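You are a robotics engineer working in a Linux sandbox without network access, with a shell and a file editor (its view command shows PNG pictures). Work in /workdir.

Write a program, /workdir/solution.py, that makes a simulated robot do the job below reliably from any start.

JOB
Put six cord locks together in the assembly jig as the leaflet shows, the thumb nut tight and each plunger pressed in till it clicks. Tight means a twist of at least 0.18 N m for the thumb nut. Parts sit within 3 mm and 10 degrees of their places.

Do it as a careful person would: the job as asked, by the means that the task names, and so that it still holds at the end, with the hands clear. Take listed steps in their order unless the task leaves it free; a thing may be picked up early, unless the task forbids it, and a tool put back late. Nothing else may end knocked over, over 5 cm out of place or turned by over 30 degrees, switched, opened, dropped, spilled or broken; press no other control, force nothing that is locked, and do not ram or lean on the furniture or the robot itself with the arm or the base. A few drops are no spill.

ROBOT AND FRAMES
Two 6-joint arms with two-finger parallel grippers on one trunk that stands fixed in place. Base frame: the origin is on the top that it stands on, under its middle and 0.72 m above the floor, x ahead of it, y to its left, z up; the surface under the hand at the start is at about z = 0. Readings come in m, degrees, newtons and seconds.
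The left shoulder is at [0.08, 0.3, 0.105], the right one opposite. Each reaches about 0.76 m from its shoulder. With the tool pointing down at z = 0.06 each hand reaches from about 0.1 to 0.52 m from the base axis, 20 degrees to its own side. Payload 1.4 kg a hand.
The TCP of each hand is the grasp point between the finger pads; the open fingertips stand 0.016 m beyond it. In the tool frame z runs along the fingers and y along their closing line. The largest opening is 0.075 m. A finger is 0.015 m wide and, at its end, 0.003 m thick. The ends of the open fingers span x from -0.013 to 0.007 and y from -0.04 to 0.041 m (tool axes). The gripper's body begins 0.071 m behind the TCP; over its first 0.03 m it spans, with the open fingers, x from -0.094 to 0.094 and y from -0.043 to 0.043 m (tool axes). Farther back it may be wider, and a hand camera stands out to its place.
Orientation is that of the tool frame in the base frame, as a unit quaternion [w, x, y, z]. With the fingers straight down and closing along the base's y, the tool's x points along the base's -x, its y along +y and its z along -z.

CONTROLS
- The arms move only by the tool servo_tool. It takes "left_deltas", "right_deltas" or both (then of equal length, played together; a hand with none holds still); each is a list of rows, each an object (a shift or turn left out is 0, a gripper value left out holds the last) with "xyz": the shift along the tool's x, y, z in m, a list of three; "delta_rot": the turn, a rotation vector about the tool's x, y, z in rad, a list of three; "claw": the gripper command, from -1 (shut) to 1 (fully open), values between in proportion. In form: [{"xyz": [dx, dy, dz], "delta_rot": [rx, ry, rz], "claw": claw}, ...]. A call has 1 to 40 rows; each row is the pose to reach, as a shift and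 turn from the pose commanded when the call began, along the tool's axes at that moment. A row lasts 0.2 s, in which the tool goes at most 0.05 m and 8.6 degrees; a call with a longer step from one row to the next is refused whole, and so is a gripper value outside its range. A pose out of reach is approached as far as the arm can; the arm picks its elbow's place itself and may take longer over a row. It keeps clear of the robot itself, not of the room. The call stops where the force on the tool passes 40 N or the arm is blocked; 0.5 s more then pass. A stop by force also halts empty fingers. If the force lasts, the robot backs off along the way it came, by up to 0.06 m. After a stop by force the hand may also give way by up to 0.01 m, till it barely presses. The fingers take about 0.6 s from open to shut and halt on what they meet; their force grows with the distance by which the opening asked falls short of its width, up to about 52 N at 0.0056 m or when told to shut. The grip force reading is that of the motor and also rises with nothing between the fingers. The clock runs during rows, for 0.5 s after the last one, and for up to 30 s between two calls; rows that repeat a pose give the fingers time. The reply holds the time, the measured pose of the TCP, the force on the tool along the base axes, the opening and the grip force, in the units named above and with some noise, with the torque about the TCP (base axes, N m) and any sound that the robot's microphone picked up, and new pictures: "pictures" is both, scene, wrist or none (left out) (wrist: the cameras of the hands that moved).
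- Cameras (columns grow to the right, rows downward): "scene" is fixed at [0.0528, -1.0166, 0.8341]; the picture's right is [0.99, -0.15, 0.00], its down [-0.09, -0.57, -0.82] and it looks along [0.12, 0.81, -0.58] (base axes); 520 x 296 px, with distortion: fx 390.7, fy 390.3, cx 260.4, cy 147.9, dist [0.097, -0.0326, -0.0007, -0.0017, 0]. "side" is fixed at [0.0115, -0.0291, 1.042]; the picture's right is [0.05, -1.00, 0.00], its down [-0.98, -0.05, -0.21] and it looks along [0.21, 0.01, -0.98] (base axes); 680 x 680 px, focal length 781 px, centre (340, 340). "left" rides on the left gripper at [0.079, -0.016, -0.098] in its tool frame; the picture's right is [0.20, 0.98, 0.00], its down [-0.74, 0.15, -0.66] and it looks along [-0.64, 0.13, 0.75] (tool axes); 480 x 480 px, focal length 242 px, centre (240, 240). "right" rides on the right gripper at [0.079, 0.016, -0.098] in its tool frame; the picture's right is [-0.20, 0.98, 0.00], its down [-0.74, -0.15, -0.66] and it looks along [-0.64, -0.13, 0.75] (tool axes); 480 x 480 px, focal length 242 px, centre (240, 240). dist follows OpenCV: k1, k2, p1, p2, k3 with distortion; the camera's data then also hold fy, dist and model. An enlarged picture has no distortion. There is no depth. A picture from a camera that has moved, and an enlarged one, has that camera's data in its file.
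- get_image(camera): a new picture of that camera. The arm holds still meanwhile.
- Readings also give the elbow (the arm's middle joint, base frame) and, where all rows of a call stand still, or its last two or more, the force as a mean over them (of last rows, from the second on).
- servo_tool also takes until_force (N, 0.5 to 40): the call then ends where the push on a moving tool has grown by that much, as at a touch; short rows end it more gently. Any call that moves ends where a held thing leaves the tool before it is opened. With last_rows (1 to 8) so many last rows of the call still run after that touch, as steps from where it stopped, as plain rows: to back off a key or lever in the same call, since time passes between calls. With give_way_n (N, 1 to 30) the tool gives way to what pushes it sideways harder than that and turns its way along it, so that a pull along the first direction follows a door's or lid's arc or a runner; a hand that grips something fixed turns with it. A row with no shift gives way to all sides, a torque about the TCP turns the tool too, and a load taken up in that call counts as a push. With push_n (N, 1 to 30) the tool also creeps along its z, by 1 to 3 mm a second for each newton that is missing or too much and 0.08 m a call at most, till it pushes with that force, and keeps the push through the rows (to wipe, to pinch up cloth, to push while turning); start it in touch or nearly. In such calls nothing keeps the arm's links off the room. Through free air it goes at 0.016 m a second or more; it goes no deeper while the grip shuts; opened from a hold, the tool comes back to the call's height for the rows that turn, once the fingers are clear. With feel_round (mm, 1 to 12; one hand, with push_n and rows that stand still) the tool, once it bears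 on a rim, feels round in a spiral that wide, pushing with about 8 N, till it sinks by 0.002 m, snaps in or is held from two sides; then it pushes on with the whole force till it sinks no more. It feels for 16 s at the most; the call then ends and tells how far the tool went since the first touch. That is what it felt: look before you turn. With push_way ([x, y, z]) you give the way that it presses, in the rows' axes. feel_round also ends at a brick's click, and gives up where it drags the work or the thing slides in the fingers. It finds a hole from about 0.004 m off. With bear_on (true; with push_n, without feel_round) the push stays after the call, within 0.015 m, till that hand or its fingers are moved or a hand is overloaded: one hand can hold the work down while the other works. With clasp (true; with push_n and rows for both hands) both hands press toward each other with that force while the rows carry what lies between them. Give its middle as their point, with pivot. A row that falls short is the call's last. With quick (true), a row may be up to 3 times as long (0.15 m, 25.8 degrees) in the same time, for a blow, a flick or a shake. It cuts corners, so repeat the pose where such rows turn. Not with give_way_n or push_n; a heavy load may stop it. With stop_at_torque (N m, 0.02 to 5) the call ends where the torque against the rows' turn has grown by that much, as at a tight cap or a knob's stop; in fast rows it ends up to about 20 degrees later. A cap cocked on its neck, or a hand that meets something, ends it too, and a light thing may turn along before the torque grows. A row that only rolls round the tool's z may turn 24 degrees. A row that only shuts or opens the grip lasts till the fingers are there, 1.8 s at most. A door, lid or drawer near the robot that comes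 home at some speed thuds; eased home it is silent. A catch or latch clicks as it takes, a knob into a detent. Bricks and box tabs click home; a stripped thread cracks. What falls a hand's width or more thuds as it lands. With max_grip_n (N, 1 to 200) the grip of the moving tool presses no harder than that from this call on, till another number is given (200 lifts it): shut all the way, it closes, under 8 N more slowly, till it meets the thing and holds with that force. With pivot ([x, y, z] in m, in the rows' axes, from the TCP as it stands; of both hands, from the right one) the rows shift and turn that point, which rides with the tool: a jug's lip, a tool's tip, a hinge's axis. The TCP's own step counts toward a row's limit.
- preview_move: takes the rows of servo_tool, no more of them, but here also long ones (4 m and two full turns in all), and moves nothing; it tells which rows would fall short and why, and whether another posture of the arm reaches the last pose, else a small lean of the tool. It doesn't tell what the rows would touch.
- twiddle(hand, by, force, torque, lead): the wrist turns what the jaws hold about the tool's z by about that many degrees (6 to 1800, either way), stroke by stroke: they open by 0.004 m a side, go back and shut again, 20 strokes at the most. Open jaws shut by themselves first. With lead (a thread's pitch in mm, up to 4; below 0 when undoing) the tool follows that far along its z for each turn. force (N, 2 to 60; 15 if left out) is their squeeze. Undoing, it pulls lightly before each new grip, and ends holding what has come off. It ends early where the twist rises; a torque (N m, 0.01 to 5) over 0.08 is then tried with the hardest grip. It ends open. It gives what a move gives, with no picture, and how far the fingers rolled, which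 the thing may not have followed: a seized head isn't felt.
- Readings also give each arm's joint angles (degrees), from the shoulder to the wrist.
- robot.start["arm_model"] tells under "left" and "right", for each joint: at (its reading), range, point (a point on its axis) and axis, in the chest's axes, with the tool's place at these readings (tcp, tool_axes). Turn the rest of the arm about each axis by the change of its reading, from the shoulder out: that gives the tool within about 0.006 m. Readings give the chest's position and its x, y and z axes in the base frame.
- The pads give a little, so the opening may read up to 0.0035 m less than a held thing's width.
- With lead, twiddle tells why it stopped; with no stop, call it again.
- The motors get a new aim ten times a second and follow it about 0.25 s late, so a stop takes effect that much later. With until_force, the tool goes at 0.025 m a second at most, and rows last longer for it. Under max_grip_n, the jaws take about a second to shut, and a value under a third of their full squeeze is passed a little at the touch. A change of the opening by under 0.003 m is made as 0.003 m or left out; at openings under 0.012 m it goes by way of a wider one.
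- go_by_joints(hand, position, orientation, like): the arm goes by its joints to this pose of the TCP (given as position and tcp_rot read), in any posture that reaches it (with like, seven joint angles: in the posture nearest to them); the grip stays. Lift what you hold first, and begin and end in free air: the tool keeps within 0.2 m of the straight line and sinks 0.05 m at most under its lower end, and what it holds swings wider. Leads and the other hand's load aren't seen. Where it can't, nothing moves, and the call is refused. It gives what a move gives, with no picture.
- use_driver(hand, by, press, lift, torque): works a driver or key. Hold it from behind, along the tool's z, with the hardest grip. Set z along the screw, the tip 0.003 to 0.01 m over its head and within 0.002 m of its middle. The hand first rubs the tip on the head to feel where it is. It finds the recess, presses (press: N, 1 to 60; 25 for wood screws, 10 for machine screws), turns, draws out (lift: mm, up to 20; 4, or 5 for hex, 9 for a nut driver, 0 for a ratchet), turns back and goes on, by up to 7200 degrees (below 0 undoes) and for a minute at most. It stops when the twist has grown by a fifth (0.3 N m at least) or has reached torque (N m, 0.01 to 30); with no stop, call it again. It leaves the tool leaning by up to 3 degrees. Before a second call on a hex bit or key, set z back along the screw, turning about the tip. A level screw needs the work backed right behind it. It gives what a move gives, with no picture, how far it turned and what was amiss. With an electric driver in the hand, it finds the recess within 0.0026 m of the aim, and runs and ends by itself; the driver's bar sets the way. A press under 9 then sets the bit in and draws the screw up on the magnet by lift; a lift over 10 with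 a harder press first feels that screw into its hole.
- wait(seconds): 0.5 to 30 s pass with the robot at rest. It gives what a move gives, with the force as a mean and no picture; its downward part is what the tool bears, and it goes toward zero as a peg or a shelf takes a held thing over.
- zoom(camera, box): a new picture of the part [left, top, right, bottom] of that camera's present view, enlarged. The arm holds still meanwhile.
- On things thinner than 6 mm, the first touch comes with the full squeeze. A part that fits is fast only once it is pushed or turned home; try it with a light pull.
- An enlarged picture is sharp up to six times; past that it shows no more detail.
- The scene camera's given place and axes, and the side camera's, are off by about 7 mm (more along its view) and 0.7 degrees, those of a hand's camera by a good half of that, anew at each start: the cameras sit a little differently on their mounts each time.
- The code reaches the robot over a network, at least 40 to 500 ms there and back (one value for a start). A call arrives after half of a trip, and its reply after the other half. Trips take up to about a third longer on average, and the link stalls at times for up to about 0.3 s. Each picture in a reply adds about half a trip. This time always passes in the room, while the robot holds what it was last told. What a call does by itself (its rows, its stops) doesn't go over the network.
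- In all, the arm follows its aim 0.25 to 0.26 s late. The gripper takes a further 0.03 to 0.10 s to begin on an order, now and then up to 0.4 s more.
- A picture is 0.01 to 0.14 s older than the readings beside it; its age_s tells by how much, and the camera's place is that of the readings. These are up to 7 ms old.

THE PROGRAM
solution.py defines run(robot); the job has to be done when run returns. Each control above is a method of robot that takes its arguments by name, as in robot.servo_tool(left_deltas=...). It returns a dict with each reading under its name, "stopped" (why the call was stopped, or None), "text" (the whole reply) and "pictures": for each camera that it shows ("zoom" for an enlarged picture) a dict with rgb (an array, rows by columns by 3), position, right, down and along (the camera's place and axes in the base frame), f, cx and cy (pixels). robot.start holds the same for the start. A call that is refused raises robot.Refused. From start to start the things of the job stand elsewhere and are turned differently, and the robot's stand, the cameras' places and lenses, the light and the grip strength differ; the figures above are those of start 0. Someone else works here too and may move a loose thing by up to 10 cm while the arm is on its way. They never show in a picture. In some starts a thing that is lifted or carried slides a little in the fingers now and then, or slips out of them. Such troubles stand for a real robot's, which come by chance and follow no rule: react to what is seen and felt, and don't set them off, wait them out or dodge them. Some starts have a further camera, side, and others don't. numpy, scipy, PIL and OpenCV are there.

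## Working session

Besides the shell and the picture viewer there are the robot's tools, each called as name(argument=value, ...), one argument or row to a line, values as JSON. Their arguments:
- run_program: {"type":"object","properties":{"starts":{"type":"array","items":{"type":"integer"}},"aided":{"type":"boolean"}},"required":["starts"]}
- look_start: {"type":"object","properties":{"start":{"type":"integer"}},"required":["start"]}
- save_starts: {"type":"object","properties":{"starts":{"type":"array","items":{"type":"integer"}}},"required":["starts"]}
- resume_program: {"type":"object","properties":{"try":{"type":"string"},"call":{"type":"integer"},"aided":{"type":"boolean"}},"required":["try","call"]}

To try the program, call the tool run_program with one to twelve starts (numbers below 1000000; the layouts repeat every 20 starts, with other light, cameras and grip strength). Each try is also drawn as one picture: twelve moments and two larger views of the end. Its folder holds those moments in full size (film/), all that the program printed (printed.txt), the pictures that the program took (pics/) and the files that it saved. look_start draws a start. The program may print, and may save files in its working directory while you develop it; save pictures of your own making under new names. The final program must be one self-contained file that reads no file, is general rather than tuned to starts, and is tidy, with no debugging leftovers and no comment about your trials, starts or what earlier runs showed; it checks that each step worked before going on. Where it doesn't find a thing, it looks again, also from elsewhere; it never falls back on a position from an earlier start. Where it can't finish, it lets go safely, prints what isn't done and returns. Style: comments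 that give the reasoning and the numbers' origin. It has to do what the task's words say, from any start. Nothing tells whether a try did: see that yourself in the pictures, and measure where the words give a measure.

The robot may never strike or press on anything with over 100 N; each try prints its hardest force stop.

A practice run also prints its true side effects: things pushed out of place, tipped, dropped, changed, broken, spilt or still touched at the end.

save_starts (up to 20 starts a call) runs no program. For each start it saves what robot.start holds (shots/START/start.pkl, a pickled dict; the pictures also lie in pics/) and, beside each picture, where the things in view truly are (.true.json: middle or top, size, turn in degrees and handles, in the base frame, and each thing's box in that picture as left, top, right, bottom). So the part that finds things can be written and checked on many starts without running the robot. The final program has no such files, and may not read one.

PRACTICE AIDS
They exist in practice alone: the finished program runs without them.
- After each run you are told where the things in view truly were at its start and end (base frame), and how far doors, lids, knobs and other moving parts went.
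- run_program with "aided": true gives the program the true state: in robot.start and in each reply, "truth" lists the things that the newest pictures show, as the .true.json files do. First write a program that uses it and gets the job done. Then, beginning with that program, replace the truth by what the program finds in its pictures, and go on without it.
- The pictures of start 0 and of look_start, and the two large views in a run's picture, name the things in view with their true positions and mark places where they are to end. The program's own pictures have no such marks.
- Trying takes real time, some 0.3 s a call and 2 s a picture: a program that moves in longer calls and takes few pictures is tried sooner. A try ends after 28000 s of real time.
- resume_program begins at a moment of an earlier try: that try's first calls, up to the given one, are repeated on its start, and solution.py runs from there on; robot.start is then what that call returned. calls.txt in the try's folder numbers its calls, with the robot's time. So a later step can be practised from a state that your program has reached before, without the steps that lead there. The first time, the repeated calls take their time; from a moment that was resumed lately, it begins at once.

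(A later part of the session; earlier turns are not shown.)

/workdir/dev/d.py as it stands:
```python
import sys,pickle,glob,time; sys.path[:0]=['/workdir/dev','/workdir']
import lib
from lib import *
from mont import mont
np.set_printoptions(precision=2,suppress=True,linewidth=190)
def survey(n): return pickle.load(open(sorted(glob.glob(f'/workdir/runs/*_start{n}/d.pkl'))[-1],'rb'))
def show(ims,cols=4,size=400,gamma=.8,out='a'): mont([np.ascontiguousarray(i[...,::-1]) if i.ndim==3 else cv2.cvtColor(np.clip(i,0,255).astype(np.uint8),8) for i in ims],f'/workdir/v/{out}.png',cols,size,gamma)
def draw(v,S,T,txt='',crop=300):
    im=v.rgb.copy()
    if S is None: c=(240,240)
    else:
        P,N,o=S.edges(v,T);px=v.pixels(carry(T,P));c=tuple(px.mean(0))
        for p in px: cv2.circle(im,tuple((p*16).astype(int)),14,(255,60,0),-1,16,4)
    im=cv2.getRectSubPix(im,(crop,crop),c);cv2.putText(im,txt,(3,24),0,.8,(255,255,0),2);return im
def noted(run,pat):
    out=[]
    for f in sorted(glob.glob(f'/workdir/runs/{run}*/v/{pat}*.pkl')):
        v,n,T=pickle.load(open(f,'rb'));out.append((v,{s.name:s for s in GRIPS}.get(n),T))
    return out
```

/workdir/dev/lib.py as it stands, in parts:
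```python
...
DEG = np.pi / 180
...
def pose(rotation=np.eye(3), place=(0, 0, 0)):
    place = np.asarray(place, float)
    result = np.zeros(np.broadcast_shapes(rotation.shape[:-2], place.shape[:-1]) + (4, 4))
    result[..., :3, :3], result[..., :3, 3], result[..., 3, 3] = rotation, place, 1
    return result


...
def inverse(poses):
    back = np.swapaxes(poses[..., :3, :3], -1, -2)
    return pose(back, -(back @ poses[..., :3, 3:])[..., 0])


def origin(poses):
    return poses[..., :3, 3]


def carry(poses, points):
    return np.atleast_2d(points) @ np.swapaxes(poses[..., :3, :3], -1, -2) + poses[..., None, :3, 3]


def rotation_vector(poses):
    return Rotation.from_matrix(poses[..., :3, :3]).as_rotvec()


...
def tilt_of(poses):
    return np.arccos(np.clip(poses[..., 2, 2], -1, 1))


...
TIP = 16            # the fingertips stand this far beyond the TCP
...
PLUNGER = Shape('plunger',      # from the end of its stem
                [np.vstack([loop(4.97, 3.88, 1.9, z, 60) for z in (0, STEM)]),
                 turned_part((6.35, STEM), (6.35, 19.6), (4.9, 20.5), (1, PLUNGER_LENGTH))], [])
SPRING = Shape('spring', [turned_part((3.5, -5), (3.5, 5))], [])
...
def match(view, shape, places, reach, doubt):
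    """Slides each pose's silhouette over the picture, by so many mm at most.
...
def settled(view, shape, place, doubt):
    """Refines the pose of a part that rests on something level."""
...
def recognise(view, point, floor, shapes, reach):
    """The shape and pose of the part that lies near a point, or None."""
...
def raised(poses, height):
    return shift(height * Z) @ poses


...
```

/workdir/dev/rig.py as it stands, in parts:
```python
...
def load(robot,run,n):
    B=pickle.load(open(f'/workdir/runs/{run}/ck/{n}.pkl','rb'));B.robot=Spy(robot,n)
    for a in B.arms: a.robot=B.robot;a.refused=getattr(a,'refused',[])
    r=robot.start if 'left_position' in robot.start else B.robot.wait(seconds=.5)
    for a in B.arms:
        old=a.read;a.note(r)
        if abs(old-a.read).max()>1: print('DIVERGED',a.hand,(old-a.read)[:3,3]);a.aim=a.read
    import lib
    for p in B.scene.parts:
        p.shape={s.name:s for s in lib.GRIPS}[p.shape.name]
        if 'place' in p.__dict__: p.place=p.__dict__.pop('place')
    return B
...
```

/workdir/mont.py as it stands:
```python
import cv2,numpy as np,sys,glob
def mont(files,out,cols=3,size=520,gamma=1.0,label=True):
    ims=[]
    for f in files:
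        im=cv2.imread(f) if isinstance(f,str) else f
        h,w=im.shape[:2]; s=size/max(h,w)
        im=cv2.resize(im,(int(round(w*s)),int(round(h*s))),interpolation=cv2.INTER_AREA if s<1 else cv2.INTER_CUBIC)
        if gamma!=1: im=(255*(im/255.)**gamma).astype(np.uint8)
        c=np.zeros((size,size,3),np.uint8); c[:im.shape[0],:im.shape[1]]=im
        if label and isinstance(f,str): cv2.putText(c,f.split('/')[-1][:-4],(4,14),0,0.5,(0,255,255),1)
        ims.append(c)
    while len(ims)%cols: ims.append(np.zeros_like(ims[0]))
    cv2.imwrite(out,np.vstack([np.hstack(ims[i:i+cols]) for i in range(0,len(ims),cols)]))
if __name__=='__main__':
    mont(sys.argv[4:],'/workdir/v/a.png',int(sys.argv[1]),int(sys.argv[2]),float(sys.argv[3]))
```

```bash
cd /workdir && grep -v " line " runs/027_start120/log.txt | cut -c1-260; python3 mont.py 7 220 .8 $(ls runs/027_start120/v/*hold.jpg runs/027_start120/v/*after.jpg | sort)
```

```text
696 move spring [440.18  20.97   5.  ] 7.14 left True [0. 0. 1.]
700 track 0.92 0.70 [ 0.78  0.47 -0.05]
702 track 0.91 0.70 [ 0.2   0.65 -0.05]
704 track 0.90 0.70 [-0.49 -0.55  0.05]
709 down [-0.12  0.67  0.16]
712 hold 6.20 0.73 [1.37 0.26 0.1 ] [ 0. -0. -0.]
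714 hold 6.20 0.56 [-0.31  0.07 -0.03] [-0. -0. -0.]
728 lower [0.03 0.2  1.59] [0.5, -0.5, 1.1] None
732 after (array([220.,  15.,  16.]), 1.0, 0)
732 move spring [150.77  42.2    5.  ] 5.26 left True [0. 0. 1.]
734 track 0.93 0.70 [-0.66 -1.    0.07]
736 track 0.92 0.70 [-0.28  0.35 -0.02]
738 track 0.92 0.70 [-0.02 -0.34  0.03]
740 track 0.92 0.70 [ 0.02  0.34 -0.02]
742 track 0.91 0.70 [0. 0. 0.]
744 down [-0.28  0.33  0.3 ]
747 hold 6.20 0.52 [-1.2   0.55 -0.12] [-0. -0.  0.]
749 hold 6.20 0.56 [ 0.95 -0.21  0.08] [ 0. -0.  0.]
766 lower [-0.65  0.91  1.81] [-0.7, -0.6, 2.3] None
770 after (array([220.,  48.,  16.]), -140.0, 0)
770 move spring [327.2  103.86  10.  ] 6.13 left True [0. 0. 1.]
772 track 0.76 0.70 [ 0.63  0.42 -0.05]
775 down [ 0.03  0.02 -0.38]
778 hold 6.20 0.51 [-1.26  0.28 -0.11] [ 0. -0.  0.]
780 hold 6.20 0.43 [-0.32  0.07 -0.03] [ 0.  0. -0.]
797 lower [-0.29  0.03  0.87] [0.7, -0.2, 2.1] None
801 after (array([219.,  78.,  16.]), -39.0, 0)
801 move plunger [ 417.66 -231.35    6.12] 24.04 right False [-0.99  0.    0.1 ]
805 track 0.76 0.92 [ 0.06  1.18 -0.1 ]
807 track 0.74 0.91 [-0.13  0.   -0.01]
809 track 0.73 0.92 [ 0.29 -0.14  0.05]
811 track 0.74 0.92 [ 0.33 -1.34  0.17]
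813 track 0.75 0.93 [-0.26  0.03 -0.03]
817 down [-0.16  0.55 -0.28]
820 hold 11.30 0.98 [ 1.27 -0.07 -0.38] [-1.21  1.45  0.31]
824 hold 11.30 0.99 [ 0.01  0.02 -0.  ] [-0.6  -0.09  0.15]
835 move plunger [140.51  28.91   6.05] 13.55 left False [-0.99  0.    0.1 ]
839 track 0.82 0.80 [-1.35 -1.46  0.73]
841 track 0.84 0.84 [-0.42  0.62 -0.17]
843 down [ 0.59 -0.05  0.06]
846 hold 11.60 0.92 [-0.6   0.37  0.02] [ 0.01  1.32 -0.92]
850 hold 11.60 0.83 [-0.05 -0.23 -0.03] [0.63 0.14 3.03]
868 move plunger [121.19 121.07  10.6 ] 3.18 right True [-0.  0.  1.]
872 track 0.83 0.95 [-2.4   0.09 -0.14]
874 down [0.2  0.5  0.36]
877 hold 11.30 0.97 [-0.5  -0.16 -0.04] [-0.27  0.3  -0.84]
880 hold 11.30 0.62 [ 0.61 -0.08  0.04] [-1.65  8.27  0.76]
892 lower [-0.67 -1.2   0.37] [-0.3, 0.9, 0.5] None
892 x []
896 after (array([264., -24.,   6.]), 167.0, 84)
902 press 42 [-1.17 -0.72 42.61] [1.4, 0.4, 3.5] []
903 press 38 [-0.32 -2.92 41.26] [0.0, -0.2, 13.4] []
904 press 35 [-0.81 -3.43 40.15] [0.5, 2.3, 17.3] ['heard: snap']
905 press 32 [-0.9  -4.61 39.25] [0.0, 1.4, 22.7] []
906 press 29 [-1.17 -5.52 37.14] [0.0, 3.0, 25.5] []
907 press 26 [-1.16 -5.83 35.62] [-0.1, 4.7, 35.1] []
910 after (array([264., -24.,   6.]), 167.0, 84)
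910 move plunger [ 70.21 -87.47   6.12] 17.60 left False [-0.99  0.    0.1 ]
914 track 0.88 0.71 [-0.74 -0.47 -0.03]
916 track 0.87 0.73 [-0.54  0.01 -0.01]
921 down [ 0.05 -0.56 -0.2 ]
924 hold 11.90 0.88 [-2.54  0.21 -0.95] [ 1.52  2.24 -1.21]
```

View /workdir/v/a.png

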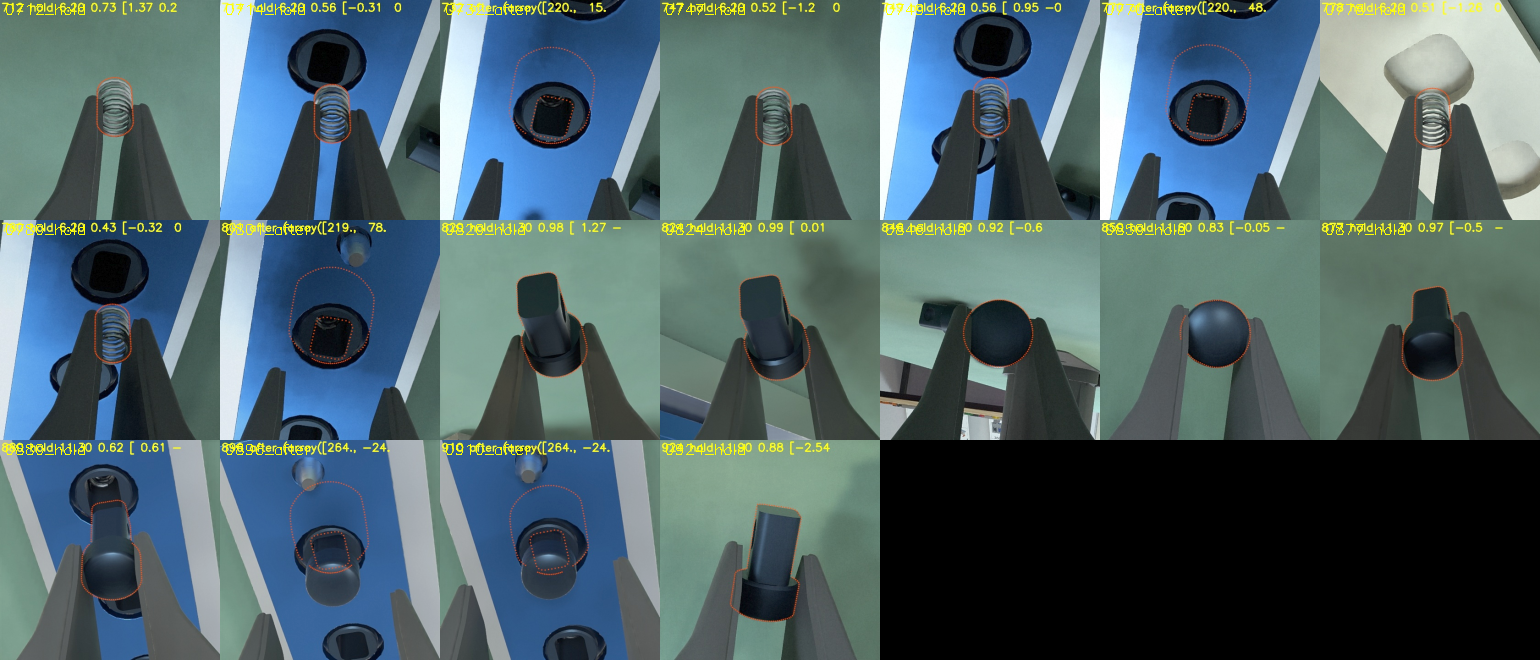

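```bash
cd /workdir && cat >> dev/d.py <<'EOF'
def replies(run):
    import re,ast
    out={}
    for l in open(glob.glob(f'/workdir/runs/{run}*/replies.txt')[0]):
        n=int(l.split()[0]);d={'call':l.split(' || ')[0],'extra':[]}
        for f in l.split(' || ',1)[1].strip().split(' | '):
            k,_,v=f.partition(': ')
            try: d[k]=np.array(ast.literal_eval(v))
            except Exception: d['extra'].append(f)
        out[n]=d
    return out
def read(d,h):
    w,x,y,z=d[h+'_tcp_rot'];return pose(Rotation.from_quat([x,y,z,w]).as_matrix(),d[h+'_position']*1000)
EOF
cat > /tmp/t.py <<'EOF'
import sys; sys.path.insert(0,'dev')
from d import *
R=replies('027');T0=read(R[901],'right')
for n in range(901,909):
    T=read(R[n],'right');print(n,carry(T,TIP*Z)[0]-carry(T0,TIP*Z)[0],rotation_vector(T@inverse(T0))/DEG,R[n]['right_contact_force'],R[n]['right_joint angles'],R[n]['extra'])
print(R[max(R)]['left_finger_gap'],R[max(R)]['extra'],R[max(R)]['left_position'],R[max(R)]['left_gripper_force'])
for n in range(919,max(R)+1): print(n,R[n]['call'][:40],R[n].get('left_finger_gap'),R[n].get('left_gripper_force'),R[n].get('left_position'))
EOF
python3 /tmp/t.py; tail -3 runs/027_start120/printed.txt | cut -c1-200; ls runs/027_start120/film
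```

```text
901 [0. 0. 0.] [0. 0. 0.] [-0.2  0.2  0.4] [ 53.4   0.4   0.  117.2  61.9  90.9 -38.1] []
902 [-1.3 -1.  -7.7] [-0.    0.    0.16] [1.4 0.4 3.5] [ 53.5   0.5   0.  118.9  60.1  90.9 -38.1] []
903 [-0.39 -3.4  -9.  ] [-0.72 -0.41 -0.33] [ 0.  -0.2 13.4] [ 53.5   0.7   0.  119.2  59.9  91.7 -37.6] []
904 [ -0.88  -3.95 -10.1 ] [-0.88 -0.42 -0.17] [ 0.5  2.3 17.3] [ 53.6   0.7   0.  119.5  59.8  91.8 -37.6] ['heard: snap']
905 [ -1.01  -5.22 -10.99] [-1.13 -0.34 -0.33] [ 0.   1.4 22.7] [ 53.5   0.8   0.  119.7  59.8  91.9 -37.6] []
906 [ -1.31  -6.21 -13.09] [-1.45 -0.34 -0.34] [ 0.   3.  25.5] [ 53.5   1.    0.  120.   59.5  91.9 -37.6] []
907 [ -1.24  -6.48 -14.59] [-1.37 -0.59 -0.33] [-0.1  4.7 35.1] [ 53.5   0.8   0.  120.6  58.9  92.1 -37.6] []
908 [ 0.04 -3.68  1.4 ] [-0.64 -0.5  -0.49] [-0.7  1.6 -0.7] [ 53.4   0.    0.  117.5  62.3  91.7 -37.6] []
0.0 ['stopped in row 11 (left hand): the held thing left the tool; the commanded pose is now the measured one'] [0.31 0.02 0.1 ] 0.0
919 919 servo_tool {'left_deltas': (1, {'xyz 0.0251 0.0 [ 0.08 -0.09  0.02]
920 920 servo_tool {'left_deltas': (1, {'xyz 0.0251 0.1 [ 0.08 -0.09  0.02]
921 921 servo_tool {'left_deltas': (1, {'xyz 0.0251 0.1 [ 0.08 -0.09  0.02]
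922 922 servo_tool {'left_deltas': (1, {'cla 0.0119 21.8 [ 0.08 -0.09  0.02]
923 923 servo_tool {'left_deltas': (2, {'xyz 0.0119 21.3 [ 0.08 -0.09  0.04]
924 924 zoom {'camera': 'left', 'box': [206, None None None
925 925 preview_move {'left_deltas': (38, {' None None None
926 926 servo_tool {'left_deltas': (19, {'xy 0.0119 22.5 [0.27 0.33 0.19]
927 927 servo_tool {'left_deltas': (19, {'xy 0.0 0.0 [0.31 0.02 0.1 ]
  File "/workdir/dev/lib.py", line 322, in follow
    raise Trouble(f"the {self.hand} arm didn't arrive: {self.reply['stopped']}")
lib.Trouble: the left arm didn't arrive: stopped in row 11 (left hand): the held thing left the tool; the commanded pose is now the measured one
00_718s.png
01_760s.png
02_760s.png
03_800s.png
04_843s.png
05_888s.png
06_888s.png
07_935s.png
08_986s.png
09_1039s.png
10_1039s.png
11_1064s.png
```

```bash
cd /workdir && cat > /tmp/t.py <<'EOF'
import sys; sys.path.insert(0,'dev')
from d import *
ims=[]
for v,S,T in noted('027','*after'):
    P=raised(T,2);s,Q=match(v,PLUNGER,[P],7,3)[0];sh,Q2=settled(v,PLUNGER,Q,3)
    print(s,origin(Q)-origin(P),sh,origin(Q2)-origin(P));ims.append(draw(v,PLUNGER,Q2))
    r=recognise(v,origin(T),30,[PLUNGER,SPRING],12);print('   ',r and (r[0].name,tilt_of(r[1])/DEG))
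show(ims,5,300)
EOF
python3 /tmp/t.py
```

```text
0.5401148200035095 [-0.26  5.17 -0.33] 0.22764227642276422 [-0.35  5.75 -0.37]
    None
0.5652268528938293 [-2.52  4.38 -0.32] 0.21138211382113822 [-2.41  5.19 -0.38]
    None
0.5508865118026733 [-2.57  4.72 -0.35] 0.1951219512195122 [-2.65  5.21 -0.39]
    None
0.6889914274215698 [-0.19  2.43  0.2 ] 0.5158730158730159 [-0.15  2.28  0.19]
    ('plunger', np.float64(0.000356342864681652))
0.6996095180511475 [0.48 0.66 0.05] 0.5327868852459017 [0.42 0.65 0.05]
    ('plunger', np.float64(0.0003996435917888484))
```

View /workdir/v/a.png

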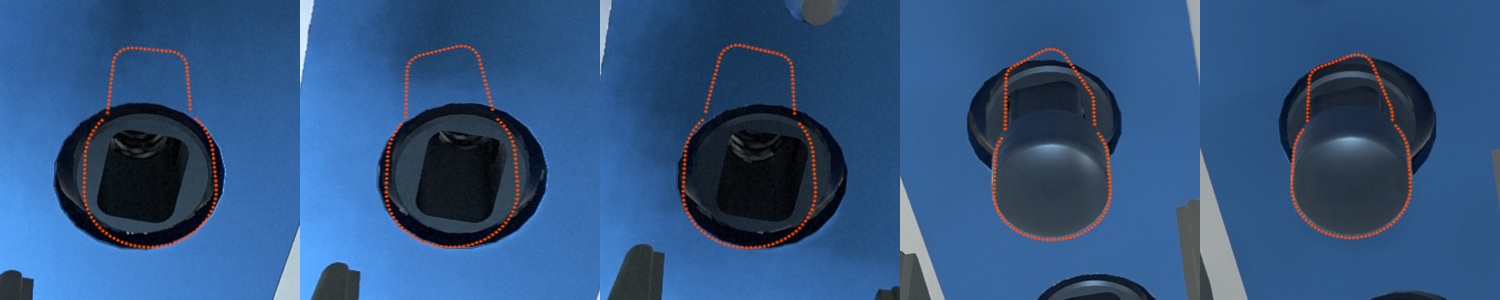

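```bash
cd /workdir && grep  " line \| lower " runs/027_start120/log.txt | cut -c1-40 | paste - - - ; cat > /tmp/t.py <<'EOF'
import sys; sys.path.insert(0,'dev')
from d import *
import ast
R=replies('027');T0=None
for n in list(range(749,767))+list(range(780,798)):
    if 'left_position' not in R[n]: continue
    T=read(R[n],'left');row=ast.literal_eval(R[n]['call'].split(' ',2)[2])['left_deltas'][1]
    if T0 is not None: print(n,T0[:3,:3]@np.array(row['xyz'])*1000,origin(T)-origin(T0))
    T0=T
EOF
python3 /tmp/t.py
```

```text
715 line [ 1.18  2.16 12.24] [0.33 0.2  	717 line [-0.46 -0.47  2.02] [-0.31 -0.1	719 line [-0.5   0.24 -1.2 ] [-0.14 -0.1
721 line [-0.4  -0.68 -0.19] [-0.28 -0.2	723 line [ 0.58 -0.51  0.2 ] [ 0.17  0.0	725 line [-0.13  0.79 -1.34] [ 0.46  0.1
727 line [ 0.18  0.05 -0.7 ] [-0.05 -0.0	728 lower [0.03 0.2  1.59] [0.5, -0.5, 1	750 line [-0.43  0.93 14.82] [-0.23 -0.0
752 line [-0.85  1.87  0.66] [ 0.05  0.2	754 line [ 0.65 -0.25 -0.95] [ 0.13  0.2	756 line [ 0.99  0.52 -1.36] [ 0.08 -0.0
758 line [ 0.52  0.01 -1.06] [ 0.1  -0.0	760 line [ 0.62  0.02 -1.06] [ 0.1  -0.0	762 line [ 0.29 -0.99 -0.3 ] [-0.11 -0.0
764 line [ 0.24 -0.84  0.1 ] [-0.11 -0.0	766 lower [-0.65  0.91  1.81] [-0.7, -0.	781 line [ 0.64  0.7  14.09] [0.15 0.09 
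783 line [-1.01  1.04  0.65] [ 0.17  0.1	785 line [-0.7  -0.04  0.91] [ 0.13 -0.1	787 line [-0.43 -0.63 -0.42] [ 0.15 -0.1
789 line [-0.78 -0.61  0.13] [-0.21 -0.1	791 line [-0.57 -0.22 -0.08] [-0.19 -0.1	793 line [ 0.39 -0.1  -0.02] [-0.23 -0.1
795 line [ 0.57 -0.04  0.1 ] [-0.14  0.3	797 lower [-0.29  0.03  0.87] [0.7, -0.2	881 line [-1.85 -2.03 13.81] [-8.59  2.0
883 line [ 0.44 -1.18  0.62] [ 0.   -0.4	885 line [0.32 0.44 0.5 ] [ 0.08 -0.1  -	887 line [0.34 0.28 0.12] [ 0.11 -0.07  
889 line [0.33 0.29 0.1 ] [ 0.11 -0.08  	891 line [0.26 0.11 0.07] [ 0.08 -0.05  	892 lower [-0.67 -1.2   0.37] [-0.3, 0.9
753 [ 0.76 -1.87 -0.62] [ 1.4 -2.1 -1.4]
755 [-0.37  0.15  0.48] [-0.5  0.2 -0.3]
757 [-0.49 -0.23  0.69] [-1.  -0.7  0.4]
759 [-0.25  0.03  0.54] [0.1 0.  0. ]
761 [-0.3   0.03  0.54] [-0.3 -1.   0.6]
763 [-0.14  0.51  0.16] [0.2 0.3 0.5]
765 [-0.11  0.43 -0.04] [ 0.   0.  -0.1]
766 [-0.29  0.78 -6.98] [-0.9  1.7 -5.2]
782 [ -0.82  -0.84 -14.04] [-0.2 33.4  4.8]
784 [ 0.95 -1.01 -0.64] [ 0.3 -1.  -0.2]
786 [ 0.36  0.06 -0.45] [ 0.4 -0.7 -1. ]
788 [0.24 0.36 0.21] [0.3 0.8 0.4]
790 [ 0.4   0.3  -0.06] [ 0.5  0.3 -0.1]
792 [0.29 0.1  0.05] [ 1.   0.3 -0.1]
794 [-0.18  0.04  0.03] [0.2 0.1 0. ]
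796 [-0.34 -0.01 -0.04] [-0.3 -0.7  0.1]
797 [-0.45  0.62 -7.17] [-0.7  0.6 -6.3]
```

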